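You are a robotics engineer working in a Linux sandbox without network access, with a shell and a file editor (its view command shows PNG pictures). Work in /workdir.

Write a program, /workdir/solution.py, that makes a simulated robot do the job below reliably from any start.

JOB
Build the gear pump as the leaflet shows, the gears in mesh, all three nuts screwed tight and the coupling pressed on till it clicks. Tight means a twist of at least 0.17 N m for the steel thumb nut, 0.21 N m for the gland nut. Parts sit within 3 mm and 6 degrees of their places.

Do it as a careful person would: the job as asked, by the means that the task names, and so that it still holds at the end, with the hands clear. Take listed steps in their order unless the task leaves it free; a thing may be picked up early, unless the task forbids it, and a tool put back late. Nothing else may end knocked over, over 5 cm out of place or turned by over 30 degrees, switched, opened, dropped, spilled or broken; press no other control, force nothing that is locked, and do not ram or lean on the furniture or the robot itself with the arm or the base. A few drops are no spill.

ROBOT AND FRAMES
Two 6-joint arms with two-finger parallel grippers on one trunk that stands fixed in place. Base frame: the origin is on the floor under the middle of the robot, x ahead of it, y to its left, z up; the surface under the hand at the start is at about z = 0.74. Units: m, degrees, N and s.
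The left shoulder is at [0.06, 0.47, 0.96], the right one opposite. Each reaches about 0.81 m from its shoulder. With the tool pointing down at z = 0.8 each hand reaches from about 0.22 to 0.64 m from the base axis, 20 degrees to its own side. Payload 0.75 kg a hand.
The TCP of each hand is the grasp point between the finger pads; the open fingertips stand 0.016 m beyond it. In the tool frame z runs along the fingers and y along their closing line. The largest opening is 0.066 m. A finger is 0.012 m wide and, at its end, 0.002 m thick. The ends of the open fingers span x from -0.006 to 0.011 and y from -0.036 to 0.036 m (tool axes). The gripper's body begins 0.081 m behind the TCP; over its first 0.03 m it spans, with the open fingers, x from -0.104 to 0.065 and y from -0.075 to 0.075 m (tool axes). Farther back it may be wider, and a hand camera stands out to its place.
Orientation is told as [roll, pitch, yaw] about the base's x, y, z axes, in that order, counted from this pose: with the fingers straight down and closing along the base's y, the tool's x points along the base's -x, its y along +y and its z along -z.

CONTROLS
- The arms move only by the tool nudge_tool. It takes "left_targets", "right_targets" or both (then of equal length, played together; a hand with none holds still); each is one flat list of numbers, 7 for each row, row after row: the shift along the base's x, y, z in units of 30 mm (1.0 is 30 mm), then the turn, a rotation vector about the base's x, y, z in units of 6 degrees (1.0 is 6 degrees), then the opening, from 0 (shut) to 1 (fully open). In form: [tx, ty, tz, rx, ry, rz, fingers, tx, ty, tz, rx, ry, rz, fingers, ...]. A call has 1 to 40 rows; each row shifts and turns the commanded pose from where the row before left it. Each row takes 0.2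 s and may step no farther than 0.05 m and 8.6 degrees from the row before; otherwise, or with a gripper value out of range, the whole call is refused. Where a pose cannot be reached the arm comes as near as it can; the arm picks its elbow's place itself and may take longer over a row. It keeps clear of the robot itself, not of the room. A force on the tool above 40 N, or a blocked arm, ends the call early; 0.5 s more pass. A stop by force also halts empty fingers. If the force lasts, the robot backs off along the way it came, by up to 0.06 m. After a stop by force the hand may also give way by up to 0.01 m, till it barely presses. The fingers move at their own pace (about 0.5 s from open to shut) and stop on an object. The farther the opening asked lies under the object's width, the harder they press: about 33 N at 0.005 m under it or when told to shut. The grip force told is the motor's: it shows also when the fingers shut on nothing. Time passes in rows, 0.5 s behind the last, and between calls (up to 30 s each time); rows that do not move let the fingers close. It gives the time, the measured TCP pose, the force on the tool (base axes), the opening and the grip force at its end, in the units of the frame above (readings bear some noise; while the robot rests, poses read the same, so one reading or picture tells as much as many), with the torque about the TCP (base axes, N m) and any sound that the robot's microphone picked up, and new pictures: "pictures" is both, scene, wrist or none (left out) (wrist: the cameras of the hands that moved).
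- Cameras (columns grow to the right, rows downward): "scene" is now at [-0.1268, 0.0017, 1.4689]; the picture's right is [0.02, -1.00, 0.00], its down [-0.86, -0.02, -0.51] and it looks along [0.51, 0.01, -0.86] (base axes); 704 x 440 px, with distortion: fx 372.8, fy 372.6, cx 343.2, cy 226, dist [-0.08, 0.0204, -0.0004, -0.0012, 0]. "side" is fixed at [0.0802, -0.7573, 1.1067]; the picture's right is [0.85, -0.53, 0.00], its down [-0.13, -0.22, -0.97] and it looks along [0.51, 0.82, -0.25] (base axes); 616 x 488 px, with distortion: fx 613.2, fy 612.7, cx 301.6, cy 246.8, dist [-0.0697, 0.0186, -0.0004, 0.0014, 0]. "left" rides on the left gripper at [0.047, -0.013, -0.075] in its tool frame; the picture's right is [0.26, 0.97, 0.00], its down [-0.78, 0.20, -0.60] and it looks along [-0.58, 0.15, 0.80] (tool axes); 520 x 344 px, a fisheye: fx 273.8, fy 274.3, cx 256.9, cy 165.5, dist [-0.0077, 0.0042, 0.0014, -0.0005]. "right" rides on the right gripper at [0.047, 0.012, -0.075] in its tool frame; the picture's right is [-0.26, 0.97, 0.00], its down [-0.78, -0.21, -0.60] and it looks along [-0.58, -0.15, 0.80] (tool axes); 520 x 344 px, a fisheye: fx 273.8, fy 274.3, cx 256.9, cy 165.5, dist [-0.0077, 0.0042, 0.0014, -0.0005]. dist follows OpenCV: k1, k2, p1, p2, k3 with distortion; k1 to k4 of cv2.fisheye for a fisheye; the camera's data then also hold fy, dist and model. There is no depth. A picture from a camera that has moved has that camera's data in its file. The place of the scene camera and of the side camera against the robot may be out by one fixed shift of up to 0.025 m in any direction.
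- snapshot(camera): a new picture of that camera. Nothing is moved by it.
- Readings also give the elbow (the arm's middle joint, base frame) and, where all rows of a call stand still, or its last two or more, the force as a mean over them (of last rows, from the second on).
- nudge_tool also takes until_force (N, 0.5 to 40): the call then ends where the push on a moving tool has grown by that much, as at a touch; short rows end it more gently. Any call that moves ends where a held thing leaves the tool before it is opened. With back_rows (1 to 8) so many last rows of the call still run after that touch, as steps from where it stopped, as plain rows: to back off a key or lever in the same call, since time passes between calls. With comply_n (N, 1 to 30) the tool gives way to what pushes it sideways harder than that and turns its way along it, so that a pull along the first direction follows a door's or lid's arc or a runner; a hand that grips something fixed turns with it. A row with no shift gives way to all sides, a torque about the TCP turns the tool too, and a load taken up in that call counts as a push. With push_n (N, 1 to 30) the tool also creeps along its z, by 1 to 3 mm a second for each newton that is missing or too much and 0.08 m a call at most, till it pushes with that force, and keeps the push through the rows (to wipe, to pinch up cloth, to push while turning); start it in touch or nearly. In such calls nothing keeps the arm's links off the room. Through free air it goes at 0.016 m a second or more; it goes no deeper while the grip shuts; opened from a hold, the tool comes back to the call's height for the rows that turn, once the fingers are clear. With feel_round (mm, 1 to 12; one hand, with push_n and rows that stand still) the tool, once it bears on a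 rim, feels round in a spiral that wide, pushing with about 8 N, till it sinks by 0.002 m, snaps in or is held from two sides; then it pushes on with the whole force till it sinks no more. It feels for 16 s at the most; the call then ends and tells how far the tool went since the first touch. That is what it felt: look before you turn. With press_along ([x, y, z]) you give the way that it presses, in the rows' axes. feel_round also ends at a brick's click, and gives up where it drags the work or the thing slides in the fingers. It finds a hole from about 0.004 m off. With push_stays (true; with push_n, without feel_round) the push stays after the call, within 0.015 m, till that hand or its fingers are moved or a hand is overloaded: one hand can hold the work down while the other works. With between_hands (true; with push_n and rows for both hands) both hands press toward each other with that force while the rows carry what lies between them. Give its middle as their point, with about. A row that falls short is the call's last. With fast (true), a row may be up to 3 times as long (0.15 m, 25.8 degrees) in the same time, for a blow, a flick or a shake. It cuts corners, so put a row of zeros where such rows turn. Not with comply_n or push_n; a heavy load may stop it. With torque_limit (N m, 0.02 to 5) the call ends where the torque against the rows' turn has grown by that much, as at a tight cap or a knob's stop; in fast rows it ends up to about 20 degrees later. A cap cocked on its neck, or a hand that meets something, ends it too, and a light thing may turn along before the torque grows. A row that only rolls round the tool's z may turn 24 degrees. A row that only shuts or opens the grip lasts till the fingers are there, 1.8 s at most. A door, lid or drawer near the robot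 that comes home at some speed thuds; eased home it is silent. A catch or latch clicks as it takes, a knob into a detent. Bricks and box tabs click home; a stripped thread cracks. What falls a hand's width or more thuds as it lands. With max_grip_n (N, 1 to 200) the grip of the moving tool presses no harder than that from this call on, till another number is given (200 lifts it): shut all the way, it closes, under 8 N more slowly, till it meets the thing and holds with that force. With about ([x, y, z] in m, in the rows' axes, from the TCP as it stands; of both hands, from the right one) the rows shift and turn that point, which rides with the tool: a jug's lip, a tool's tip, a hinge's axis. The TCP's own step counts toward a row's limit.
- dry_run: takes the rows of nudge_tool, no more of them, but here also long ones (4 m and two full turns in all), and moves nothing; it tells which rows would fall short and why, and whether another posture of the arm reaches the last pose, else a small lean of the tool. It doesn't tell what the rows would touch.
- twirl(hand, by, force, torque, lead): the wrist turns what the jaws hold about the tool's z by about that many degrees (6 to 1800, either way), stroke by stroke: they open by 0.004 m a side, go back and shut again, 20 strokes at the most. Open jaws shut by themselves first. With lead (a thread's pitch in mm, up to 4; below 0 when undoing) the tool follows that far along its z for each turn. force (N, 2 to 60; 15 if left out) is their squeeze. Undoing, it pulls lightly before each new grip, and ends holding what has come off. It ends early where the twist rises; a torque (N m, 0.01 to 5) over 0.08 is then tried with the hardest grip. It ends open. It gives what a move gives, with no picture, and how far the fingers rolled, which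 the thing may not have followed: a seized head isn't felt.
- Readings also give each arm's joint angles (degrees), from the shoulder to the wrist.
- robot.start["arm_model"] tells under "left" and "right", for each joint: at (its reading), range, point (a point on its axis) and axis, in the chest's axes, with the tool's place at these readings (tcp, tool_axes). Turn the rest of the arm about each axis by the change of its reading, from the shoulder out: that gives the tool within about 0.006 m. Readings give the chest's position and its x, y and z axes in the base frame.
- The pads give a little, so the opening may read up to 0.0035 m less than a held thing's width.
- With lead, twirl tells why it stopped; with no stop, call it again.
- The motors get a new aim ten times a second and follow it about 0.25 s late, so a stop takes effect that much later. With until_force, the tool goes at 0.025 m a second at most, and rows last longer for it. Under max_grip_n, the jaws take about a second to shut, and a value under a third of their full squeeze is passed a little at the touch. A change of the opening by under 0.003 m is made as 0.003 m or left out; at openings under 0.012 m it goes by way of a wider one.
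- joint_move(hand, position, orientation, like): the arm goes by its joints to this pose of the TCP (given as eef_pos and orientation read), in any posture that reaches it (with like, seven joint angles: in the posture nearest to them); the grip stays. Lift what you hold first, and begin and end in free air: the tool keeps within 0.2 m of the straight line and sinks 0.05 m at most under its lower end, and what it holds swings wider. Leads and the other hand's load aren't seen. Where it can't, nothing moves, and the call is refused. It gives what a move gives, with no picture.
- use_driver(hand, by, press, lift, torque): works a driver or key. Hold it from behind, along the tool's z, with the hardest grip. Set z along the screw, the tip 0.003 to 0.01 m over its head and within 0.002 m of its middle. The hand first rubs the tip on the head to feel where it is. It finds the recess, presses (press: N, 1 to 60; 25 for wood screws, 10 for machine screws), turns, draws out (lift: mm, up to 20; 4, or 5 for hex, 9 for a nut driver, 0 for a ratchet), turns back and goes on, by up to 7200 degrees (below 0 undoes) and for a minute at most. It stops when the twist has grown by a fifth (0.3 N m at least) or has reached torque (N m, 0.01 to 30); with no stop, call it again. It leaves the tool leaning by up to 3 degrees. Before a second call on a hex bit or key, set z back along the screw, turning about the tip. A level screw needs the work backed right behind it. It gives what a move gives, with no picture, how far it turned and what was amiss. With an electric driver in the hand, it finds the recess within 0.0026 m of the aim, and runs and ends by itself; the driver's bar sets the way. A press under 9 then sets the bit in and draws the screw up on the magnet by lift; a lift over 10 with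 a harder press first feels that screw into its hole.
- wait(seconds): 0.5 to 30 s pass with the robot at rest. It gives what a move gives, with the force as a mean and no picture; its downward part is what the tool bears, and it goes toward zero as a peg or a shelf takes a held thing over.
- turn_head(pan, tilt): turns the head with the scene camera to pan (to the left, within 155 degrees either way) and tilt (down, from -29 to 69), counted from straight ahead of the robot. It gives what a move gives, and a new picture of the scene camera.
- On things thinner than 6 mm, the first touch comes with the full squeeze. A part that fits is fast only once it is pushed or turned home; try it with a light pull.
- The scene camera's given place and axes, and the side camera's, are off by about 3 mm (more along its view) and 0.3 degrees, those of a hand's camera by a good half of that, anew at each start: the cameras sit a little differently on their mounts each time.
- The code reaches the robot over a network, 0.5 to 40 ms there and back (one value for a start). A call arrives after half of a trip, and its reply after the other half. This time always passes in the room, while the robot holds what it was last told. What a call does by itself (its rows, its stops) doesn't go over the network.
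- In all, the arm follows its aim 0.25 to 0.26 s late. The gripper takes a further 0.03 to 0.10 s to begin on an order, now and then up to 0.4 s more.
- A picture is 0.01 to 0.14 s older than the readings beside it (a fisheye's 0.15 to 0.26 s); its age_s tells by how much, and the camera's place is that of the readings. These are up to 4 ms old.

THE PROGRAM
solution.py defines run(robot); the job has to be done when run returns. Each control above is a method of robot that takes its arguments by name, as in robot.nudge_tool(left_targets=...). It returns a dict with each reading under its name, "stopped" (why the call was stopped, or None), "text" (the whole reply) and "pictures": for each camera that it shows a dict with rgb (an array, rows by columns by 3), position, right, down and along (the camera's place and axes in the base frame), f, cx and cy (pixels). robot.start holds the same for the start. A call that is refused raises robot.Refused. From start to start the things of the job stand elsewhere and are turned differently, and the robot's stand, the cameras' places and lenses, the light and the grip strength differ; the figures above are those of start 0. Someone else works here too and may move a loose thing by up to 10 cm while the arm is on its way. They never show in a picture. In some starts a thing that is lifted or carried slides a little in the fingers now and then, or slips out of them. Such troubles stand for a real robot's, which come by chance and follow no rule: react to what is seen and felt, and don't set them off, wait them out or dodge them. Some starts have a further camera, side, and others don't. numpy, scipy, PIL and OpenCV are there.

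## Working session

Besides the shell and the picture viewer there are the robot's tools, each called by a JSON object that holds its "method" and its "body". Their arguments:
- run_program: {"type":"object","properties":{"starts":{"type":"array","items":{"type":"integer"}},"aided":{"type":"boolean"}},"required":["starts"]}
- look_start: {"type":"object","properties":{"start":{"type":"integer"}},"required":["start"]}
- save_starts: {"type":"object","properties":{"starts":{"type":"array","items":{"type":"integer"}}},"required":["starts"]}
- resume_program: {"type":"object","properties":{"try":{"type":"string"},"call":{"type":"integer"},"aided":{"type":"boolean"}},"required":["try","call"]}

Start 0 reads:
time: 0.0
left_eef_pos: [0.3401, 0.2944, 1.0407]
left_orientation: [0.4, 0.7, -0.1]
left_wrist_force: [-0.4, -0.2, -0.3]
left_moment: [-0.01, -0.01, -0.04]
left_grip_width: 0.0661
left_grasp_force: 0.0
left_joint angles: [32.1, -4.8, 0.0, 99.2, 0.0, 86.4, 31.9]
left_elbow: [0.0891, 0.452, 1.2639]
right_eef_pos: [0.3496, -0.0445, 0.9821]
right_orientation: [-0.9, 0.6, 0.2]
right_wrist_force: [0.3, -0.4, -1.0]
right_moment: [0.02, 0.01, 0.02]
right_grip_width: 0.0661
right_grasp_force: 0.1
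right_joint angles: [55.8, 34.4, 0.0, 54.1, 0.0, 92.6, 55.5]
right_elbow: [0.1829, -0.2891, 1.174]
chest position: [-0.0, -0.0002, 0.9602]
chest axes: [[1.0, 0.0, 0.0], [0.0, 1.0, 0.0], [0.0, 0.0, 1.0]]
head pan, tilt: [1.2, 59.3]
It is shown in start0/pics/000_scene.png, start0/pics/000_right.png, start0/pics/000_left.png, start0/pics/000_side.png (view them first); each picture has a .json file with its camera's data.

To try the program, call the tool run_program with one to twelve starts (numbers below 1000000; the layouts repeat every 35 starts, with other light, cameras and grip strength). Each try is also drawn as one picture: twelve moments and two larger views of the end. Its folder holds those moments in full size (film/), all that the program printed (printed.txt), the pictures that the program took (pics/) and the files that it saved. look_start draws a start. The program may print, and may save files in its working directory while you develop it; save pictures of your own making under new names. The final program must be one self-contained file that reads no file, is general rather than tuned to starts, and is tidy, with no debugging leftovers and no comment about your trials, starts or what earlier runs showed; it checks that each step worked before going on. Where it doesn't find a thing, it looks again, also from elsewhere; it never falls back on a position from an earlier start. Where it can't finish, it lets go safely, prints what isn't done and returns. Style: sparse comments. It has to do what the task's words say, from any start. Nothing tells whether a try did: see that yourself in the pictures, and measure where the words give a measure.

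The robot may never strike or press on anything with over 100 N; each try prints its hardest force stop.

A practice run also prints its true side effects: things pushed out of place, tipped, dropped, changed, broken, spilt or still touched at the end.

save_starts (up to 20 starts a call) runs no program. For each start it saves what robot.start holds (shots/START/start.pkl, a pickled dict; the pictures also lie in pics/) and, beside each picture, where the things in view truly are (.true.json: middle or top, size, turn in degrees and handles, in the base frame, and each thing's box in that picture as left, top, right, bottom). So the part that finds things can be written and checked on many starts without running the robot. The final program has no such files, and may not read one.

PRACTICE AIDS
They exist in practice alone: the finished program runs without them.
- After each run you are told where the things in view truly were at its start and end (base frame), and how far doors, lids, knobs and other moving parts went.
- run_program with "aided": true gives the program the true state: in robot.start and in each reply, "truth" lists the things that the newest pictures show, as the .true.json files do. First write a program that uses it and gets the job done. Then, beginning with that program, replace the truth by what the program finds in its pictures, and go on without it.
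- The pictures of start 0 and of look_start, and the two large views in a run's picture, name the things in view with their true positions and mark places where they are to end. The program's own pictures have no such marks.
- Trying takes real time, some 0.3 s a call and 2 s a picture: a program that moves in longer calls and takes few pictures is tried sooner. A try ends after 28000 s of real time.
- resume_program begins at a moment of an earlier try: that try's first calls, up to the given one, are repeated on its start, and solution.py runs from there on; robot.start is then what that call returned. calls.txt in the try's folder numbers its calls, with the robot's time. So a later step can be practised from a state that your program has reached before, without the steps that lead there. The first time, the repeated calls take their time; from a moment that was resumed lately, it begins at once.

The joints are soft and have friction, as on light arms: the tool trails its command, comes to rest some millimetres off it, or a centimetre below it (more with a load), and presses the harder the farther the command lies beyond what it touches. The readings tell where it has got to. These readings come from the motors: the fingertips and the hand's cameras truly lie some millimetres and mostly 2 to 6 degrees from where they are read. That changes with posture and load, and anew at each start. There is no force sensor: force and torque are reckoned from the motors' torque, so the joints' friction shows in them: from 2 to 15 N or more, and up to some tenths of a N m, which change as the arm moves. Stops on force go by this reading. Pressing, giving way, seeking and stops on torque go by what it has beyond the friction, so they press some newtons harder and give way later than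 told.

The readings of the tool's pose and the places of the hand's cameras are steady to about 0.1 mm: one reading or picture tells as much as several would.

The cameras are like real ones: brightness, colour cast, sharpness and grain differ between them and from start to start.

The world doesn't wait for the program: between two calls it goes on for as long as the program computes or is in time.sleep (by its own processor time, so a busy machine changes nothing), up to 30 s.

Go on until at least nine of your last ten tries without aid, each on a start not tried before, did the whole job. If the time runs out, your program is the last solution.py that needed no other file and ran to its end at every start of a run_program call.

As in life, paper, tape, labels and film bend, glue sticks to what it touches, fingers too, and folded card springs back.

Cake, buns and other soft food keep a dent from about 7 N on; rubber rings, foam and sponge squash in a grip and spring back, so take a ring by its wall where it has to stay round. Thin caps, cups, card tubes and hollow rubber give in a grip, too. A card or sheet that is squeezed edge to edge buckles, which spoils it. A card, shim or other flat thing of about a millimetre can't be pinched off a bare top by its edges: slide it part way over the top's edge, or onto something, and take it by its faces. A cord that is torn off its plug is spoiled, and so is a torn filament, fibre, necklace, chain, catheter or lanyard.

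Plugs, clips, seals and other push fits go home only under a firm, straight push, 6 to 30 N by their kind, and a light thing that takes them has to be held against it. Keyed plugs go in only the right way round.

```bash
cd /workdir; ls -laR . | head -50; cat start0/pics/*.json; nproc; free -g; python3 -c "import cv2, scipy, numpy; print(cv2.__version__, scipy.__version__, numpy.__version__)"; pip list 2>/dev/null
```

```text
.:
total 16
drwxr-xr-x  4 agent agent 4096 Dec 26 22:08 .
drwxr-xr-x 22 root  root  4096 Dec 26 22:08 ..
drwxr-xr-x  2 agent agent 4096 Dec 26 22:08 pics
drwxr-xr-x  3 agent agent 4096 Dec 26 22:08 start0

./pics:
total 8
drwxr-xr-x 2 agent agent 4096 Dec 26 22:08 .
drwxr-xr-x 4 agent agent 4096 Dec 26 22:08 ..

./start0:
total 12
drwxr-xr-x 3 agent agent 4096 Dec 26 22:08 .
drwxr-xr-x 4 agent agent 4096 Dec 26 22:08 ..
drwxr-xr-x 2 agent agent 4096 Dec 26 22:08 pics

./start0/pics:
total 1400
drwxr-xr-x 2 agent agent   4096 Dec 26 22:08 .
drwxr-xr-x 3 agent agent   4096 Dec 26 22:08 ..
-rw-r--r-- 1 agent agent    275 Jan  1  1970 000_left.json
-rw-r--r-- 1 agent agent 281428 Jan  1  1970 000_left.png
-rw-r--r-- 1 agent agent    278 Jan  1  1970 000_right.json
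-rw-r--r-- 1 agent agent 258689 Jan  1  1970 000_right.png
-rw-r--r-- 1 agent agent    276 Jan  1  1970 000_scene.json
-rw-r--r-- 1 agent agent 410150 Jan  1  1970 000_scene.png
-rw-r--r-- 1 agent agent    277 Jan  1  1970 000_side.json
-rw-r--r-- 1 agent agent 450312 Jan  1  1970 000_side.png
{"position": [0.2931, 0.2813, 1.1169], "right": [-0.2533, 0.9673, 0.0095], "down": [0.7843, 0.1996, 0.5874], "along": [0.5663, 0.1563, -0.8093], "f": 273.8, "cx": 256.9, "cy": 165.5, "fy": 274.3, "dist": [-0.0077, 0.0042, 0.0014, -0.0005], "model": "fisheye", "age_s": 0.213}{"position": [0.3022, -0.0309, 1.0591], "right": [0.2519, 0.9675, -0.0185], "down": [0.7832, -0.1927, 0.5912], "along": [0.5685, -0.1635, -0.8063], "f": 273.8, "cx": 256.9, "cy": 165.5, "fy": 274.3, "dist": [-0.0077, 0.0042, 0.0014, -0.0005], "model": "fisheye", "age_s": 0.173}{"position": [-0.1268, 0.0017, 1.4689], "right": [0.0215, -0.9998, 0.0], "down": [-0.8592, -0.0184, -0.5112], "along": [0.5111, 0.011, -0.8594], "f": 372.8, "cx": 343.2, "cy": 226.0, "fy": 372.6, "dist": [-0.08, 0.0204, -0.0004, -0.0012, 0], "model": "radial", "age_s": 0.096}{"position": [0.0802, -0.7573, 1.1067], "right": [0.8507, -0.5256, 0.0], "down": [-0.1338, -0.2165, -0.9671], "along": [0.5083, 0.8227, -0.2545], "f": 613.2, "cx": 301.6, "cy": 246.8, "fy": 612.7, "dist": [-0.0697, 0.0186, -0.0004, 0.0014, 0], "model": "radial", "age_s": 0.11}2
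               total        used        free      shared  buff/cache   available
Mem:               3           0           3           0           0           3
Swap:              0           0           0
4.12.0 1.16.1 2.3.5
```

View /workdir/start0/pics/000_scene.png

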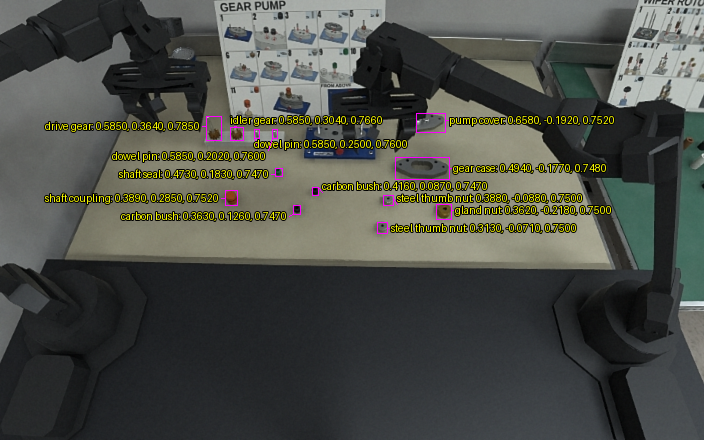

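View /workdir/start0/pics/000_right.png

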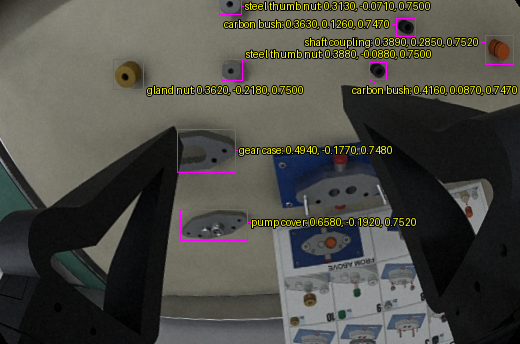

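View /workdir/start0/pics/000_left.png

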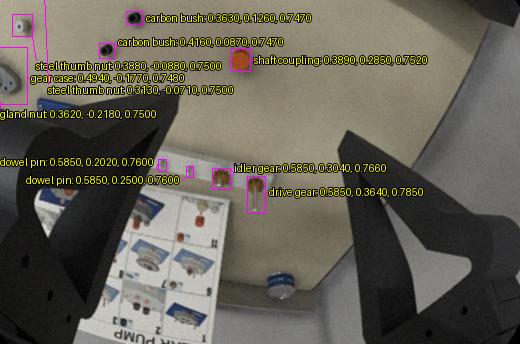

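View /workdir/start0/pics/000_side.png

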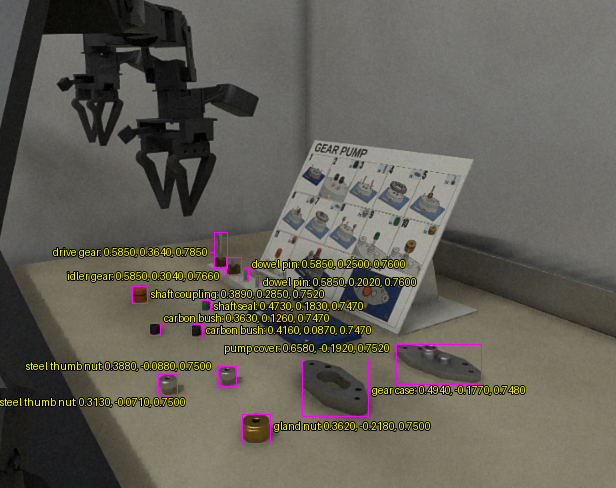

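{"method": "save_starts", "body": {"starts": [0,1,2,3,4,5,6,7,8,9,10,11,12,13,14,15,16,17,18,19]}}

```text
shots/0: start.pkl, pics/000_scene.true.json, pics/000_right.true.json, pics/000_left.true.json, pics/000_side.true.json
shots/1: start.pkl, pics/000_scene.true.json, pics/000_right.true.json, pics/000_left.true.json, pics/000_side.true.json
shots/2: start.pkl, pics/000_scene.true.json, pics/000_right.true.json, pics/000_left.true.json, pics/000_side.true.json
shots/3: start.pkl, pics/000_scene.true.json, pics/000_right.true.json, pics/000_left.true.json, pics/000_side.true.json
shots/4: start.pkl, pics/000_scene.true.json, pics/000_right.true.json, pics/000_left.true.json, pics/000_side.true.json
shots/5: start.pkl, pics/000_scene.true.json, pics/000_right.true.json, pics/000_left.true.json, pics/000_side.true.json
shots/6: start.pkl, pics/000_scene.true.json, pics/000_right.true.json, pics/000_left.true.json, pics/000_side.true.json
shots/7: start.pkl, pics/000_scene.true.json, pics/000_right.true.json, pics/000_left.true.json, pics/000_side.true.json
shots/8: start.pkl, pics/000_scene.true.json, pics/000_right.true.json, pics/000_left.true.json, pics/000_side.true.json
shots/9: start.pkl, pics/000_scene.true.json, pics/000_right.true.json, pics/000_left.true.json, pics/000_side.true.json
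shots/10: start.pkl, pics/000_scene.true.json, pics/000_right.true.json, pics/000_left.true.json, pics/000_side.true.json
shots/11: start.pkl, pics/000_scene.true.json, pics/000_right.true.json, pics/000_left.true.json, pics/000_side.true.json
shots/12: start.pkl, pics/000_scene.true.json, pics/000_right.true.json, pics/000_left.true.json, pics/000_side.true.json
shots/13: start.pkl, pics/000_scene.true.json, pics/000_right.true.json, pics/000_left.true.json, pics/000_side.true.json
shots/14: start.pkl, pics/000_scene.true.json, pics/000_right.true.json, pics/000_left.true.json, pics/000_side.true.json
shots/15: start.pkl, pics/000_scene.true.json, pics/000_right.true.json, pics/000_left.true.json, pics/000_side.true.json
shots/16: start.pkl, pics/000_scene.true.json, pics/000_right.true.json, pics/000_left.true.json, pics/000_side.true.json
shots/17: start.pkl, pics/000_scene.true.json, pics/000_right.true.json, pics/000_left.true.json, pics/000_side.true.json
shots/18: start.pkl, pics/000_scene.true.json, pics/000_right.true.json, pics/000_left.true.json, pics/000_side.true.json
shots/19: start.pkl, pics/000_scene.true.json, pics/000_right.true.json, pics/000_left.true.json, pics/000_side.true.json
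```

```bash
cd /workdir; ls -R . | head -60
```

```text
.:
pics
shots
start0

./pics:

./shots:
0
1
10
11
12
13
14
15
16
17
18
19
2
3
4
5
6
7
8
9

./shots/0:
pics
start.pkl

./shots/0/pics:
000_left.json
000_left.png
000_left.true.json
000_right.json
000_right.png
000_right.true.json
000_scene.json
000_scene.png
000_scene.true.json
000_side.json
000_side.png
000_side.true.json

./shots/1:
pics
start.pkl

./shots/1/pics:
000_left.json
000_left.png
000_left.true.json
000_right.json
000_right.png
000_right.true.json
000_scene.json
000_scene.png
```

{"method": "save_starts", "body": {"starts": [20,21,22,23,24,25,26,27,28,29,30,31,32,33,34]}}

```text
shots/20: start.pkl, pics/000_scene.true.json, pics/000_right.true.json, pics/000_left.true.json, pics/000_side.true.json
shots/21: start.pkl, pics/000_scene.true.json, pics/000_right.true.json, pics/000_left.true.json, pics/000_side.true.json
shots/22: start.pkl, pics/000_scene.true.json, pics/000_right.true.json, pics/000_left.true.json, pics/000_side.true.json
shots/23: start.pkl, pics/000_scene.true.json, pics/000_right.true.json, pics/000_left.true.json, pics/000_side.true.json
shots/24: start.pkl, pics/000_scene.true.json, pics/000_right.true.json, pics/000_left.true.json, pics/000_side.true.json
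shots/25: start.pkl, pics/000_scene.true.json, pics/000_right.true.json, pics/000_left.true.json, pics/000_side.true.json
shots/26: start.pkl, pics/000_scene.true.json, pics/000_right.true.json, pics/000_left.true.json, pics/000_side.true.json
shots/27: start.pkl, pics/000_scene.true.json, pics/000_right.true.json, pics/000_left.true.json, pics/000_side.true.json
shots/28: start.pkl, pics/000_scene.true.json, pics/000_right.true.json, pics/000_left.true.json, pics/000_side.true.json
shots/29: start.pkl, pics/000_scene.true.json, pics/000_right.true.json, pics/000_left.true.json, pics/000_side.true.json
shots/30: start.pkl, pics/000_scene.true.json, pics/000_right.true.json, pics/000_left.true.json, pics/000_side.true.json
shots/31: start.pkl, pics/000_scene.true.json, pics/000_right.true.json, pics/000_left.true.json, pics/000_side.true.json
shots/32: start.pkl, pics/000_scene.true.json, pics/000_right.true.json, pics/000_left.true.json, pics/000_side.true.json
shots/33: start.pkl, pics/000_scene.true.json, pics/000_right.true.json, pics/000_left.true.json, pics/000_side.true.json
shots/34: start.pkl, pics/000_scene.true.json, pics/000_right.true.json, pics/000_left.true.json, pics/000_side.true.json
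```

```bash
cd /workdir; cat shots/0/pics/000_scene.true.json; echo; python3 -c "
import pickle
s=pickle.load(open('shots/0/start.pkl','rb'))
for k,v in s.items():
    if k=='pictures':
        for c,p in v.items(): print(c,{a:(b if a!='rgb' else b.shape) for a,b in p.items()})
    else: print(k,v)
"
```

```text
{"time_s": 0.0, "things": [{"name": "dowel pin", "centre": [0.585, 0.25, 0.76], "size": [0.008, 0.008, 0.037], "yaw": -90.0, "tilt": 0, "foot_top_z": [0.742, 0.779], "box": [254, 129, 259, 138]}, {"name": "dowel pin", "centre": [0.585, 0.202, 0.76], "size": [0.008, 0.008, 0.037], "yaw": -90.0, "tilt": 0, "foot_top_z": [0.742, 0.779], "box": [272, 129, 277, 138]}, {"name": "carbon bush", "centre": [0.416, 0.087, 0.747], "size": [0.016, 0.015, 0.014], "yaw": -119.0, "tilt": 0, "foot_top_z": [0.74, 0.754], "box": [312, 187, 318, 195]}, {"name": "carbon bush", "centre": [0.363, 0.126, 0.747], "size": [0.016, 0.015, 0.014], "yaw": -54.0, "tilt": 0, "foot_top_z": [0.74, 0.754], "box": [293, 205, 300, 214]}, {"name": "gear case", "centre": [0.494, -0.177, 0.748], "size": [0.134, 0.056, 0.016], "yaw": -93.0, "tilt": 0, "foot_top_z": [0.74, 0.756], "box": [395, 157, 449, 179]}, {"name": "drive gear", "centre": [0.585, 0.364, 0.785], "size": [0.03, 0.028, 0.082], "yaw": -79.0, "tilt": 0, "foot_top_z": [0.744, 0.826], "box": [206, 116, 221, 140]}, {"name": "idler gear", "centre": [0.585, 0.304, 0.766], "size": [0.03, 0.028, 0.044], "yaw": -79.0, "tilt": 0, "foot_top_z": [0.744, 0.787], "box": [230, 127, 243, 140]}, {"name": "pump cover", "centre": [0.658, -0.192, 0.752], "size": [0.134, 0.056, 0.024], "yaw": -77.0, "tilt": 0, "foot_top_z": [0.74, 0.764], "box": [416, 113, 445, 132]}, {"name": "shaft seal", "centre": [0.473, 0.183, 0.747], "size": [0.015, 0.014, 0.014], "yaw":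 -88.0, "tilt": 0, "foot_top_z": [0.74, 0.754], "box": [275, 168, 282, 176]}, {"name": "steel thumb nut", "centre": [0.388, -0.088, 0.75], "size": [0.022, 0.022, 0.02], "yaw": -84.0, "tilt": 0, "foot_top_z": [0.74, 0.76], "box": [383, 195, 393, 205]}, {"name": "steel thumb nut", "centre": [0.313, -0.071, 0.75], "size": [0.022, 0.022, 0.02], "yaw": -68.0, "tilt": 0, "foot_top_z": [0.74, 0.76], "box": [377, 222, 387, 233]}, {"name": "gland nut", "centre": [0.362, -0.218, 0.75], "size": [0.03, 0.03, 0.02], "yaw": -69.0, "tilt": 0, "foot_top_z": [0.74, 0.76], "box": [436, 204, 451, 219]}, {"name": "shaft coupling", "centre": [0.389, 0.285, 0.752], "size": [0.025, 0.025, 0.024], "yaw": -64.0, "tilt": 0, "foot_top_z": [0.74, 0.764], "box": [225, 190, 237, 205]}]}
stopped None
text time: 0.0
left_eef_pos: [0.3401, 0.2944, 1.0407]
left_orientation: [0.4, 0.7, -0.1]
left_wrist_force: [-0.4, -0.2, -0.3]
left_moment: [-0.01, -0.01, -0.04]
left_grip_width: 0.0661
left_grasp_force: 0.0
left_joint angles: [32.1, -4.8, 0.0, 99.2, 0.0, 86.4, 31.9]
left_elbow: [0.0891, 0.452, 1.2639]
right_eef_pos: [0.3496, -0.0445, 0.9821]
right_orientation: [-0.9, 0.6, 0.2]
right_wrist_force: [0.3, -0.4, -1.0]
right_moment: [0.02, 0.01, 0.02]
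right_grip_width: 0.0661
right_grasp_force: 0.1
right_joint angles: [55.8, 34.4, 0.0, 54.1, 0.0, 92.6, 55.5]
right_elbow: [0.1829, -0.2891, 1.174]
chest position: [-0.0, -0.0002, 0.9602]
chest axes: [[1.0, 0.0, 0.0], [0.0, 1.0, 0.0], [0.0, 0.0, 1.0]]
head pan, tilt: [1.2, 59.3]
time 0.0
left_eef_pos [0.3401, 0.2944, 1.0407]
left_orientation [0.4, 0.7, -0.1]
left_wrist_force [-0.4, -0.2, -0.3]
left_moment [-0.01, -0.01, -0.04]
left_grip_width 0.0661
left_grasp_force 0.0
left_joint angles [32.1, -4.8, 0.0, 99.2, 0.0, 86.4, 31.9]
left_elbow [0.0891, 0.452, 1.2639]
right_eef_pos [0.3496, -0.0445, 0.9821]
right_orientation [-0.9, 0.6, 0.2]
right_wrist_force [0.3, -0.4, -1.0]
right_moment [0.02, 0.01, 0.02]
right_grip_width 0.0661
right_grasp_force 0.1
right_joint angles [55.8, 34.4, 0.0, 54.1, 0.0, 92.6, 55.5]
right_elbow [0.1829, -0.2891, 1.174]
chest position [-0.0, -0.0002, 0.9602]
chest axes [[1.0, 0.0, 0.0], [0.0, 1.0, 0.0], [0.0, 0.0, 1.0]]
head pan, tilt [1.2, 59.3]
scene {'position': array([-0.1268,  0.0017,  1.4689]), 'right': array([ 0.0215, -0.9998,  0.    ]), 'down': array([-0.8592, -0.0184, -0.5112]), 'along': array([ 0.5111,  0.011 , -0.8594]), 'f': 372.8, 'cx': 343.2, 'cy': 226.0, 'fy': 372.6, 'dist': array([-0.08  ,  0.0204, -0.0004, -0.0012,  0.    ]), 'model': 'radial', 'age_s': 0.096, 'rgb': (440, 704, 3)}
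right {'position': array([ 0.3022, -0.0309,  1.0591]), 'right': array([ 0.2519,  0.9675, -0.0185]), 'down': array([ 0.7832, -0.1927,  0.5912]), 'along': array([ 0.5685, -0.1635, -0.8063]), 'f': 273.8, 'cx': 256.9, 'cy': 165.5, 'fy': 274.3, 'dist': array([-0.0077,  0.0042,  0.0014, -0.0005]), 'model': 'fisheye', 'age_s': 0.173, 'rgb': (344, 520, 3)}
left {'position': array([0.2931, 0.2813, 1.1169]), 'right': array([-0.2533,  0.9673,  0.0095]), 'down': array([0.7843, 0.1996, 0.5874]), 'along': array([ 0.5663,  0.1563, -0.8093]), 'f': 273.8, 'cx': 256.9, 'cy': 165.5, 'fy': 274.3, 'dist': array([-0.0077,  0.0042,  0.0014, -0.0005]), 'model': 'fisheye', 'age_s': 0.213, 'rgb': (344, 520, 3)}
side {'position': array([ 0.0802, -0.7573,  1.1067]), 'right': array([ 0.8507, -0.5256,  0.    ]), 'down': array([-0.1338, -0.2165, -0.9671]), 'along': array([ 0.5083,  0.8227, -0.2545]), 'f': 613.2, 'cx': 301.6, 'cy': 246.8, 'fy': 612.7, 'dist': array([-0.0697,  0.0186, -0.0004,  0.0014,  0.    ]), 'model': 'radial', 'age_s': 0.11, 'rgb': (488, 616, 3)}
arm_model {'left': {'at': [32.1, -4.75, 0.0, 99.23, 0.04, 86.41, 31.9], 'range': [[-175.0, 175.0], [-104.0, 70.0], [0.0, 0.0], [2.0, 178.0], [-175.0, 175.0], [-105.0, 126.0], [-175.0, 175.0]], 'point': [[0.06, 0.47, -0.048], [0.06, 0.47, 0.0], [0.06, 0.47, 0.0], [0.0892, 0.4517, 0.3039], [0.2581, 0.3457, 0.2883], [0.3426, 0.2927, 0.2805], [0.3412, 0.2935, 0.1758]], 'axis': [[0.0, 0.0, -1.0], [0.5314, 0.8471, 0.0], [0.0, 0.0, 0.0], [0.5314, 0.8471, 0.0], [-0.8445, 0.5298, 0.0781], [0.5313, 0.8472, -0.0007], [0.0135, -0.0076, 0.9999]], 'slides': [False, False, False, False, False, False, False], 'tcp': [0.34, 0.2943, 0.0808], 'tool_axes': [[-0.9999, 0.0026, 0.0127], [0.0027, 1.0, 0.0076], [-0.0127, 0.0076, -0.9999]]}, 'right': {'at': [55.78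, 34.37, 0.0, 54.15, 0.04, 92.57, 55.5], 'range': [[-175.0, 175.0], [-104.0, 70.0], [0.0, 0.0], [2.0, 178.0], [-175.0, 175.0], [-105.0, 126.0], [-175.0, 175.0]], 'point': [[0.06, -0.47, -0.0481], [0.06, -0.47, 0.0], [0.06, -0.47, 0.0], [0.1829, -0.2893, 0.214], [0.2953, -0.124, 0.2192], [0.3515, -0.0413, 0.2218], [0.3503, -0.0429, 0.1171]], 'axis': [[0.0, 0.0, 1.0], [-0.8269, 0.5623, 0.0], [0.0, 0.0, 0.0], [-0.8269, 0.5623, 0.0], [0.5621, 0.8266, 0.0259], [-0.8269, 0.5623, 0.0007], [-0.0112, -0.0153, -0.9998]], 'slides': [False, False, False, False, False, False, False], 'tcp': [0.3494, -0.0444, 0.0221], 'tool_axes': [[-0.9999, -0.0042, 0.0105], [-0.0043, 0.9999, -0.0153], [-0.0104, -0.0153, -0.9998]]}}
```

```bash
cd /workdir; python3 -c "
import pickle,json,glob
for i in range(35):
    s=pickle.load(open(f'shots/{i}/start.pkl','rb'))
    th={}
    for f in sorted(glob.glob(f'shots/{i}/pics/*.true.json')):
        for t in json.load(open(f))['things']:
            th[(t['name'],tuple(t['centre']))]=t
    print(i,list(s['pictures']),s['left_eef_pos'],s['right_eef_pos'],s['head pan, tilt'],s['pictures']['scene']['position'])
    print('   ',' | '.join(f\"{k[0].split()[-1][:5]} {k[1][0]:.3f},{k[1][1]:.3f},{t['yaw']:.0f}\" for k,t in sorted(th.items())))
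"
python3 -c "
from PIL import Image
im=Image.new('RGB',(704*3,440*3))
for i in range(9):
    im.paste(Image.open(f'/workdir/shots/{i}/pics/000_scene.png'),(704*(i%3),440*(i//3)))
im.save('/workdir/pics/m.png')
a=Image.open('/workdir/shots/0/pics/000_side.png').crop((260,130,480,350)).resize((1100,1100),Image.LANCZOS);a.save('/workdir/pics/l.png')
"
```

```text
0 ['scene', 'right', 'left', 'side'] [0.3401, 0.2944, 1.0407] [0.3496, -0.0445, 0.9821] [1.2, 59.3] [-0.1268  0.0017  1.4689]
    bush 0.363,0.126,-54 | bush 0.416,0.087,-119 | pin 0.585,0.202,-90 | pin 0.585,0.250,-90 | gear 0.585,0.364,-79 | case 0.494,-0.177,-93 | nut 0.362,-0.218,-69 | gear 0.585,0.304,-79 | cover 0.658,-0.192,-77 | coupl 0.389,0.285,-64 | seal 0.473,0.183,-88 | nut 0.313,-0.071,-68 | nut 0.388,-0.088,-84
1 ['scene', 'right', 'left', 'side'] [0.3852, 0.3881, 1.0969] [0.3472, -0.0566, 0.9828] [14.7, 43.5] [-0.1097  0.0256  1.4939]
    bush 0.387,0.159,-94 | bush 0.509,0.170,-68 | pin 0.585,0.202,-90 | pin 0.585,0.250,-90 | gear 0.585,0.364,-79 | case 0.494,-0.134,-99 | nut 0.358,-0.248,-76 | gear 0.585,0.304,-79 | cover 0.642,-0.192,-85 | coupl 0.405,0.337,-57 | seal 0.517,0.283,-63 | nut 0.359,-0.165,-108 | nut 0.422,-0.124,-103
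2 ['scene', 'right', 'left', 'side'] [0.328, 0.2593, 1.1109] [0.2863, -0.0311, 1.0632] [16.0, 42.5] [-0.1093  0.028   1.4957]
    bush 0.459,0.083,-53 | bush 0.530,0.208,-87 | pin 0.585,0.202,-90 | pin 0.585,0.250,-90 | gear 0.585,0.364,-79 | case 0.513,-0.190,-94 | nut 0.409,-0.269,-129 | gear 0.585,0.304,-79 | cover 0.650,-0.183,-86 | coupl 0.403,0.265,-78 | seal 0.451,0.297,-87 | nut 0.371,-0.170,-62 | nut 0.412,-0.001,-94
3 ['scene', 'right', 'left', 'side'] [0.4094, 0.323, 1.0765] [0.3465, -0.0603, 0.9822] [-6.0, 44.6] [-0.1081 -0.0103  1.4921]
    bush 0.388,0.162,-67 | bush 0.485,0.192,-87 | pin 0.585,0.202,-90 | pin 0.585,0.250,-90 | gear 0.585,0.364,-79 | case 0.531,-0.183,-92 | nut 0.340,-0.197,-99 | gear 0.585,0.304,-79 | cover 0.664,-0.125,-94 | coupl 0.359,0.230,-81 | seal 0.513,0.331,-117 | nut 0.373,-0.042,-81 | nut 0.378,-0.132,-64
4 ['scene', 'right', 'left', 'side'] [0.2882, 0.2059, 1.1077] [0.2881, -0.0156, 1.0526] [15.9, 56.5] [-0.126   0.0232  1.4728]
    bush 0.409,0.178,-98 | bush 0.575,0.151,-97 | pin 0.585,0.202,-90 | pin 0.585,0.250,-90 | gear 0.585,0.364,-79 | case 0.507,-0.213,-103 | nut 0.318,-0.166,-97 | gear 0.585,0.304,-79 | cover 0.625,-0.217,-81 | coupl 0.422,0.229,-72 | seal 0.441,0.310,-107 | nut 0.417,-0.064,-68 | nut 0.495,-0.090,-57
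5 ['scene', 'right', 'left', 'side'] [0.3238, 0.3118, 1.0734] [0.3516, -0.0244, 0.9813] [15.4, 48.5] [-0.1155  0.0251  1.4854]
    bush 0.373,0.184,-74 | bush 0.430,0.082,-83 | pin 0.585,0.202,-90 | pin 0.585,0.250,-90 | gear 0.585,0.364,-79 | case 0.531,-0.209,-91 | nut 0.359,-0.205,-59 | gear 0.585,0.304,-79 | cover 0.652,-0.167,-80 | coupl 0.510,0.399,-106 | seal 0.503,0.219,-97 | nut 0.333,-0.065,-74 | nut 0.460,-0.081,-98
6 ['scene', 'right', 'left', 'side'] [0.4363, 0.3723, 1.0524] [0.3505, -0.0382, 1.0191] [7.1, 47.8] [-0.1119  0.0118  1.4866]
    bush 0.438,0.111,-80 | bush 0.507,0.135,-82 | pin 0.585,0.202,-90 | pin 0.585,0.250,-90 | gear 0.585,0.364,-79 | case 0.506,-0.133,-101 | nut 0.388,-0.273,-59 | gear 0.585,0.304,-79 | cover 0.649,-0.207,-78 | coupl 0.436,0.256,-57 | seal 0.392,0.286,-119 | nut 0.361,-0.031,-57 | nut 0.392,-0.114,-70
7 ['scene', 'right', 'left', 'side'] [0.3535, 0.291, 1.1056] [0.2875, -0.0173, 1.0396] [5.2, 55.9] [-0.1222  0.0076  1.4738]
    bush 0.462,0.163,-64 | bush 0.511,0.267,-98 | pin 0.585,0.202,-90 | pin 0.585,0.250,-90 | gear 0.585,0.364,-79 | case 0.515,-0.181,-99 | nut 0.363,-0.261,-80 | gear 0.585,0.304,-79 | cover 0.657,-0.132,-82 | coupl 0.376,0.345,-80 | seal 0.393,0.185,-98 | nut 0.358,-0.170,-77 | nut 0.427,-0.032,-126
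8 ['scene', 'right', 'left', 'side'] [0.3391, 0.2452, 1.0772] [0.3524, -0.0176, 0.9821] [7.2, 48.9] [-0.1133  0.0119  1.4849]
    bush 0.480,0.114,-130 | bush 0.500,0.064,-97 | pin 0.585,0.202,-90 | pin 0.585,0.250,-90 | gear 0.585,0.364,-79 | case 0.514,-0.227,-82 | nut 0.328,-0.150,-91 | gear 0.585,0.304,-79 | cover 0.628,-0.193,-72 | coupl 0.432,0.370,-72 | seal 0.479,0.260,-118 | nut 0.376,-0.162,-129 | nut 0.397,-0.106,-60
9 ['scene', 'right', 'left', 'side'] [0.353, 0.3446, 1.0487] [0.3511, -0.0207, 0.9818] [7.8, 54.7] [-0.1209  0.0117  1.4756]
    bush 0.383,0.060,-71 | bush 0.497,0.180,-57 | pin 0.585,0.202,-90 | pin 0.585,0.250,-90 | gear 0.585,0.364,-79 | case 0.510,-0.162,-99 | nut 0.397,-0.288,-64 | gear 0.585,0.304,-79 | cover 0.659,-0.118,-117 | coupl 0.379,0.324,-74 | seal 0.540,0.246,-86 | nut 0.354,-0.116,-119 | nut 0.403,-0.087,-111
10 ['scene', 'right', 'left', 'side'] [0.3257, 0.2624, 1.1058] [0.3497, -0.0418, 1.0095] [-7.1, 59.2] [-0.1273 -0.01    1.469 ]
    bush 0.425,0.181,-69 | bush 0.514,0.181,-65 | pin 0.585,0.202,-90 | pin 0.585,0.250,-90 | gear 0.585,0.364,-79 | case 0.513,-0.196,-105 | nut 0.312,-0.160,-74 | gear 0.585,0.304,-79 | cover 0.674,-0.137,-97 | coupl 0.431,0.330,-87 | seal 0.505,0.219,-78 | nut 0.431,-0.123,-105 | nut 0.452,-0.041,-65
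11 ['scene', 'right', 'left', 'side'] [0.3646, 0.4148, 1.0228] [0.35, -0.0396, 0.9825] [21.5, 47.1] [-0.1172  0.0353  1.4878]
    bush 0.459,0.257,-87 | bush 0.495,0.148,-56 | pin 0.585,0.202,-90 | pin 0.585,0.250,-90 | gear 0.585,0.364,-79 | case 0.511,-0.190,-76 | nut 0.351,-0.121,-61 | gear 0.585,0.304,-79 | cover 0.686,-0.140,-102 | coupl 0.393,0.341,-64 | seal 0.486,0.337,-112 | nut 0.293,-0.064,-78 | nut 0.353,-0.059,-86
12 ['scene', 'right', 'left', 'side'] [0.3771, 0.3173, 1.1122] [0.3481, -0.0504, 0.9826] [13.2, 47.3] [-0.1131  0.022   1.4874]
    bush 0.437,0.222,-114 | bush 0.484,0.131,-82 | pin 0.585,0.202,-90 | pin 0.585,0.250,-90 | gear 0.585,0.364,-79 | case 0.503,-0.199,-96 | nut 0.294,-0.182,-102 | gear 0.585,0.304,-79 | cover 0.643,-0.144,-106 | coupl 0.385,0.328,-121 | seal 0.401,0.255,-112 | nut 0.419,-0.065,-97 | nut 0.479,-0.050,-98
13 ['scene', 'right', 'left', 'side'] [0.396, 0.3067, 1.0243] [0.3527, -0.0002, 0.9818] [-10.6, 38.3] [-0.103  -0.0194  1.5033]
    bush 0.418,0.069,-70 | bush 0.508,0.156,-84 | pin 0.585,0.202,-90 | pin 0.585,0.250,-90 | gear 0.585,0.364,-79 | case 0.531,-0.219,-89 | nut 0.368,-0.234,-120 | gear 0.585,0.304,-79 | cover 0.650,-0.168,-70 | coupl 0.434,0.292,-105 | seal 0.383,0.246,-53 | nut 0.363,-0.007,-71 | nut 0.393,-0.056,-121
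14 ['scene', 'right', 'left', 'side'] [0.3918, 0.3568, 1.0743] [0.3517, -0.0181, 0.982] [-8.1, 60.2] [-0.129  -0.0111  1.4676]
    bush 0.398,0.089,-77 | bush 0.505,0.214,-107 | pin 0.585,0.202,-90 | pin 0.585,0.250,-90 | gear 0.585,0.364,-79 | case 0.501,-0.146,-96 | nut 0.449,-0.278,-78 | gear 0.585,0.304,-79 | cover 0.656,-0.183,-127 | coupl 0.378,0.330,-86 | seal 0.443,0.210,-83 | nut 0.425,-0.180,-99 | nut 0.483,-0.010,-108
15 ['scene', 'right', 'left', 'side'] [0.3978, 0.3518, 1.0805] [0.2877, -0.0121, 1.0338] [-1.0, 51.7] [-0.1161 -0.0016  1.4803]
    bush 0.517,0.252,-119 | bush 0.620,0.141,-59 | pin 0.585,0.202,-90 | pin 0.585,0.250,-90 | gear 0.585,0.364,-79 | case 0.504,-0.120,-85 | nut 0.533,-0.241,-81 | gear 0.585,0.304,-79 | cover 0.628,-0.171,-127 | coupl 0.389,0.240,-104 | seal 0.398,0.292,-68 | nut 0.345,-0.097,-62 | nut 0.405,-0.022,-87
16 ['scene', 'right', 'left', 'side'] [0.4007, 0.3126, 1.0274] [0.2848, -0.0458, 1.0478] [-7.1, 46.2] [-0.1101 -0.0121  1.4893]
    bush 0.509,0.082,-98 | bush 0.531,0.146,-68 | pin 0.585,0.202,-90 | pin 0.585,0.250,-90 | gear 0.585,0.364,-79 | case 0.524,-0.175,-84 | nut 0.415,-0.225,-95 | gear 0.585,0.304,-79 | cover 0.636,-0.159,-121 | coupl 0.357,0.237,-66 | seal 0.429,0.187,-110 | nut 0.405,-0.130,-85 | nut 0.463,-0.076,-101
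17 ['scene', 'right', 'left', 'side'] [0.4206, 0.3908, 1.0871] [0.3507, -0.0322, 0.9824] [21.3, 59.6] [-0.1327  0.0289  1.4685]
    bush 0.506,0.236,-82 | bush 0.516,0.186,-94 | pin 0.585,0.202,-90 | pin 0.585,0.250,-90 | gear 0.585,0.364,-79 | case 0.524,-0.186,-87 | nut 0.437,-0.232,-74 | gear 0.585,0.304,-79 | cover 0.646,-0.174,-102 | coupl 0.555,0.413,-68 | seal 0.437,0.231,-85 | nut 0.396,-0.137,-53 | nut 0.512,-0.085,-109
18 ['scene', 'right', 'left', 'side'] [0.4201, 0.431, 1.089] [0.352, -0.0129, 0.9816] [0.8, 42.8] [-1.0570e-01  1.4000e-03  1.4952e+00]
    bush 0.380,0.135,-66 | bush 0.502,0.164,-86 | pin 0.585,0.202,-90 | pin 0.585,0.250,-90 | gear 0.585,0.364,-79 | case 0.515,-0.126,-80 | nut 0.496,-0.268,-113 | gear 0.585,0.304,-79 | cover 0.655,-0.089,-118 | coupl 0.456,0.318,-117 | seal 0.397,0.287,-109 | nut 0.358,-0.131,-65 | nut 0.437,-0.100,-117
19 ['scene', 'right', 'left', 'side'] [0.3703, 0.3191, 1.108] [0.3518, -0.0158, 0.9816] [-5.6, 45.0] [-0.1085 -0.0096  1.4914]
    bush 0.463,0.187,-111 | bush 0.515,0.189,-92 | pin 0.585,0.202,-90 | pin 0.585,0.250,-90 | gear 0.585,0.364,-79 | case 0.516,-0.190,-100 | nut 0.388,-0.242,-72 | gear 0.585,0.304,-79 | cover 0.614,-0.134,-88 | coupl 0.432,0.327,-57 | seal 0.513,0.319,-88 | nut 0.347,-0.089,-86 | nut 0.419,-0.052,-64
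20 ['scene', 'right', 'left', 'side'] [0.3366, 0.2469, 1.0568] [0.3521, -0.0064, 0.9813] [-2.1, 55.1] [-0.1208 -0.0031  1.475 ]
    bush 0.473,0.138,-60 | bush 0.539,0.224,-92 | pin 0.585,0.202,-90 | pin 0.585,0.250,-90 | gear 0.585,0.364,-79 | case 0.491,-0.116,-95 | nut 0.372,-0.157,-112 | gear 0.585,0.304,-79 | cover 0.682,-0.185,-77 | coupl 0.390,0.236,-115 | seal 0.530,0.350,-55 | nut 0.360,-0.013,-124 | nut 0.557,-0.128,-52
21 ['scene', 'right', 'left', 'side'] [0.3473, 0.3441, 1.096] [0.2883, 0.0083, 1.0166] [8.5, 57.6] [-0.1251  0.0123  1.4713]
    bush 0.481,0.253,-59 | bush 0.514,0.070,-98 | pin 0.585,0.202,-90 | pin 0.585,0.250,-90 | gear 0.585,0.364,-79 | case 0.503,-0.169,-81 | nut 0.389,-0.262,-92 | gear 0.585,0.304,-79 | cover 0.627,-0.140,-126 | coupl 0.406,0.277,-60 | seal 0.457,0.188,-84 | nut 0.299,-0.057,-67 | nut 0.394,-0.072,-57
22 ['scene', 'right', 'left', 'side'] [0.3583, 0.3427, 1.0308] [0.2883, -0.0126, 1.0489] [11.1, 45.3] [-0.1102  0.019   1.4909]
    bush 0.502,0.183,-112 | bush 0.514,0.076,-128 | pin 0.585,0.202,-90 | pin 0.585,0.250,-90 | gear 0.585,0.364,-79 | case 0.524,-0.128,-97 | nut 0.340,-0.124,-57 | gear 0.585,0.304,-79 | cover 0.687,-0.199,-87 | coupl 0.438,0.305,-74 | seal 0.391,0.236,-96 | nut 0.443,-0.073,-93 | nut 0.454,-0.162,-92
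23 ['scene', 'right', 'left', 'side'] [0.3533, 0.282, 1.0384] [0.3521, -0.0149, 0.9821] [-6.0, 52.8] [-0.118  -0.0094  1.4785]
    bush 0.372,0.152,-51 | bush 0.520,0.169,-85 | pin 0.585,0.202,-90 | pin 0.585,0.250,-90 | gear 0.585,0.364,-79 | case 0.499,-0.110,-96 | nut 0.362,-0.176,-90 | gear 0.585,0.304,-79 | cover 0.620,-0.143,-67 | coupl 0.377,0.323,-77 | seal 0.448,0.185,-97 | nut 0.392,-0.067,-56 | nut 0.481,-0.237,-116
24 ['scene', 'right', 'left', 'side'] [0.3763, 0.3651, 1.0613] [0.2883, 0.011, 1.0086] [15.1, 55.0] [-0.1236  0.0226  1.4751]
    bush 0.357,0.176,-129 | bush 0.491,0.107,-65 | pin 0.585,0.202,-90 | pin 0.585,0.250,-90 | gear 0.585,0.364,-79 | case 0.500,-0.224,-89 | nut 0.427,-0.243,-59 | gear 0.585,0.304,-79 | cover 0.613,-0.142,-124 | coupl 0.431,0.330,-101 | seal 0.465,0.252,-98 | nut 0.354,-0.067,-116 | nut 0.473,-0.010,-93
25 ['scene', 'right', 'left', 'side'] [0.3939, 0.3216, 1.0905] [0.3507, -0.039, 1.0213] [-8.0, 45.9] [-0.11   -0.0137  1.4898]
    bush 0.417,0.080,-70 | bush 0.434,0.151,-68 | pin 0.585,0.202,-90 | pin 0.585,0.250,-90 | gear 0.585,0.364,-79 | case 0.513,-0.233,-91 | nut 0.351,-0.196,-71 | gear 0.585,0.304,-79 | cover 0.610,-0.232,-105 | coupl 0.397,0.300,-120 | seal 0.435,0.187,-93 | nut 0.355,-0.062,-111 | nut 0.487,-0.077,-55
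26 ['scene', 'right', 'left', 'side'] [0.3672, 0.3303, 1.1002] [0.3524, 0.0078, 0.9815] [-2.6, 43.7] [-0.1066 -0.0047  1.4937]
    bush 0.428,0.165,-88 | bush 0.451,0.218,-103 | pin 0.585,0.202,-90 | pin 0.585,0.250,-90 | gear 0.585,0.364,-79 | case 0.493,-0.145,-97 | nut 0.354,-0.240,-79 | gear 0.585,0.304,-79 | cover 0.638,-0.204,-98 | coupl 0.411,0.271,-73 | seal 0.522,0.306,-98 | nut 0.382,-0.003,-67 | nut 0.406,-0.221,-118
27 ['scene', 'right', 'left', 'side'] [0.3502, 0.2908, 1.0191] [0.2822, -0.0588, 1.0549] [-12.6, 60.4] [-0.1304 -0.0173  1.4674]
    bush 0.438,0.193,-102 | bush 0.547,0.132,-103 | pin 0.585,0.202,-90 | pin 0.585,0.250,-90 | gear 0.585,0.364,-79 | case 0.502,-0.207,-89 | nut 0.544,-0.320,-98 | gear 0.585,0.304,-79 | cover 0.651,-0.185,-119 | coupl 0.411,0.236,-58 | seal 0.482,0.225,-104 | nut 0.399,-0.043,-79 | nut 0.560,-0.256,-109
28 ['scene', 'right', 'left', 'side'] [0.3497, 0.3236, 1.082] [0.3523, -0.0184, 0.9818] [20.9, 60.1] [-0.1332  0.0281  1.4677]
    bush 0.452,0.140,-74 | bush 0.484,0.186,-59 | pin 0.585,0.202,-90 | pin 0.585,0.250,-90 | gear 0.585,0.364,-79 | case 0.508,-0.128,-93 | nut 0.515,-0.249,-74 | gear 0.585,0.304,-79 | cover 0.639,-0.211,-89 | coupl 0.407,0.293,-96 | seal 0.374,0.235,-105 | nut 0.375,-0.167,-112 | nut 0.453,-0.013,-120
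29 ['scene', 'right', 'left', 'side'] [0.3655, 0.3852, 1.0215] [0.3516, -0.0241, 1.011] [10.0, 42.9] [-0.1073  0.0176  1.495 ]
    bush 0.425,0.176,-61 | bush 0.484,0.128,-64 | pin 0.585,0.202,-90 | pin 0.585,0.250,-90 | gear 0.585,0.364,-79 | case 0.516,-0.173,-89 | nut 0.360,-0.256,-103 | gear 0.585,0.304,-79 | cover 0.614,-0.192,-78 | coupl 0.499,0.400,-115 | seal 0.372,0.287,-129 | nut 0.359,-0.106,-81 | nut 0.442,-0.072,-70
30 ['scene', 'right', 'left', 'side'] [0.3809, 0.3837, 1.0134] [0.348, -0.0541, 1.0078] [-2.6, 44.5] [-0.1075 -0.0045  1.4924]
    bush 0.446,0.198,-67 | bush 0.448,0.232,-87 | pin 0.585,0.202,-90 | pin 0.585,0.250,-90 | gear 0.585,0.364,-79 | case 0.511,-0.156,-86 | nut 0.336,-0.160,-128 | gear 0.585,0.304,-79 | cover 0.639,-0.129,-129 | coupl 0.358,0.246,-121 | seal 0.519,0.294,-85 | nut 0.377,-0.057,-118 | nut 0.512,-0.260,-89
31 ['scene', 'right', 'left', 'side'] [0.3488, 0.3278, 1.0442] [0.3485, -0.0471, 0.9824] [20.0, 45.4] [-0.1144  0.0337  1.4907]
    bush 0.359,0.127,-73 | bush 0.510,0.065,-54 | pin 0.585,0.202,-90 | pin 0.585,0.250,-90 | gear 0.585,0.364,-79 | case 0.493,-0.203,-92 | nut 0.308,-0.178,-77 | gear 0.585,0.304,-79 | cover 0.688,-0.189,-90 | coupl 0.413,0.322,-122 | seal 0.411,0.234,-86 | nut 0.390,-0.063,-88 | nut 0.551,-0.207,-93
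32 ['scene', 'right', 'left', 'side'] [0.3902, 0.3037, 1.0891] [0.3521, -0.0172, 0.9819] [3.9, 54.6] [-0.1202  0.0059  1.4758]
    bush 0.496,0.198,-89 | bush 0.588,0.133,-91 | pin 0.585,0.202,-90 | pin 0.585,0.250,-90 | gear 0.585,0.364,-79 | case 0.512,-0.214,-103 | nut 0.318,-0.114,-109 | gear 0.585,0.304,-79 | cover 0.635,-0.126,-131 | coupl 0.373,0.277,-106 | seal 0.444,0.241,-117 | nut 0.380,-0.069,-54 | nut 0.396,-0.208,-79
33 ['scene', 'right', 'left', 'side'] [0.3666, 0.2578, 1.05] [0.3523, -0.0178, 0.9813] [-1.2, 52.4] [-0.1171 -0.0019  1.4791]
    bush 0.403,0.167,-126 | bush 0.462,0.172,-90 | pin 0.585,0.202,-90 | pin 0.585,0.250,-90 | gear 0.585,0.364,-79 | case 0.510,-0.167,-97 | nut 0.501,-0.303,-100 | gear 0.585,0.304,-79 | cover 0.668,-0.103,-111 | coupl 0.379,0.253,-85 | seal 0.463,0.317,-92 | nut 0.432,-0.122,-102 | nut 0.481,-0.060,-64
34 ['scene', 'right', 'left', 'side'] [0.3265, 0.3319, 1.0096] [0.3508, -0.029, 0.9821] [3.8, 57.5] [-0.1244  0.0056  1.4713]
    bush 0.500,0.108,-70 | bush 0.536,0.142,-97 | pin 0.585,0.202,-90 | pin 0.585,0.250,-90 | gear 0.585,0.364,-79 | case 0.503,-0.152,-93 | nut 0.493,-0.267,-86 | gear 0.585,0.304,-79 | cover 0.663,-0.105,-124 | coupl 0.518,0.396,-92 | seal 0.488,0.332,-79 | nut 0.382,-0.140,-123 | nut 0.449,-0.050,-53
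```

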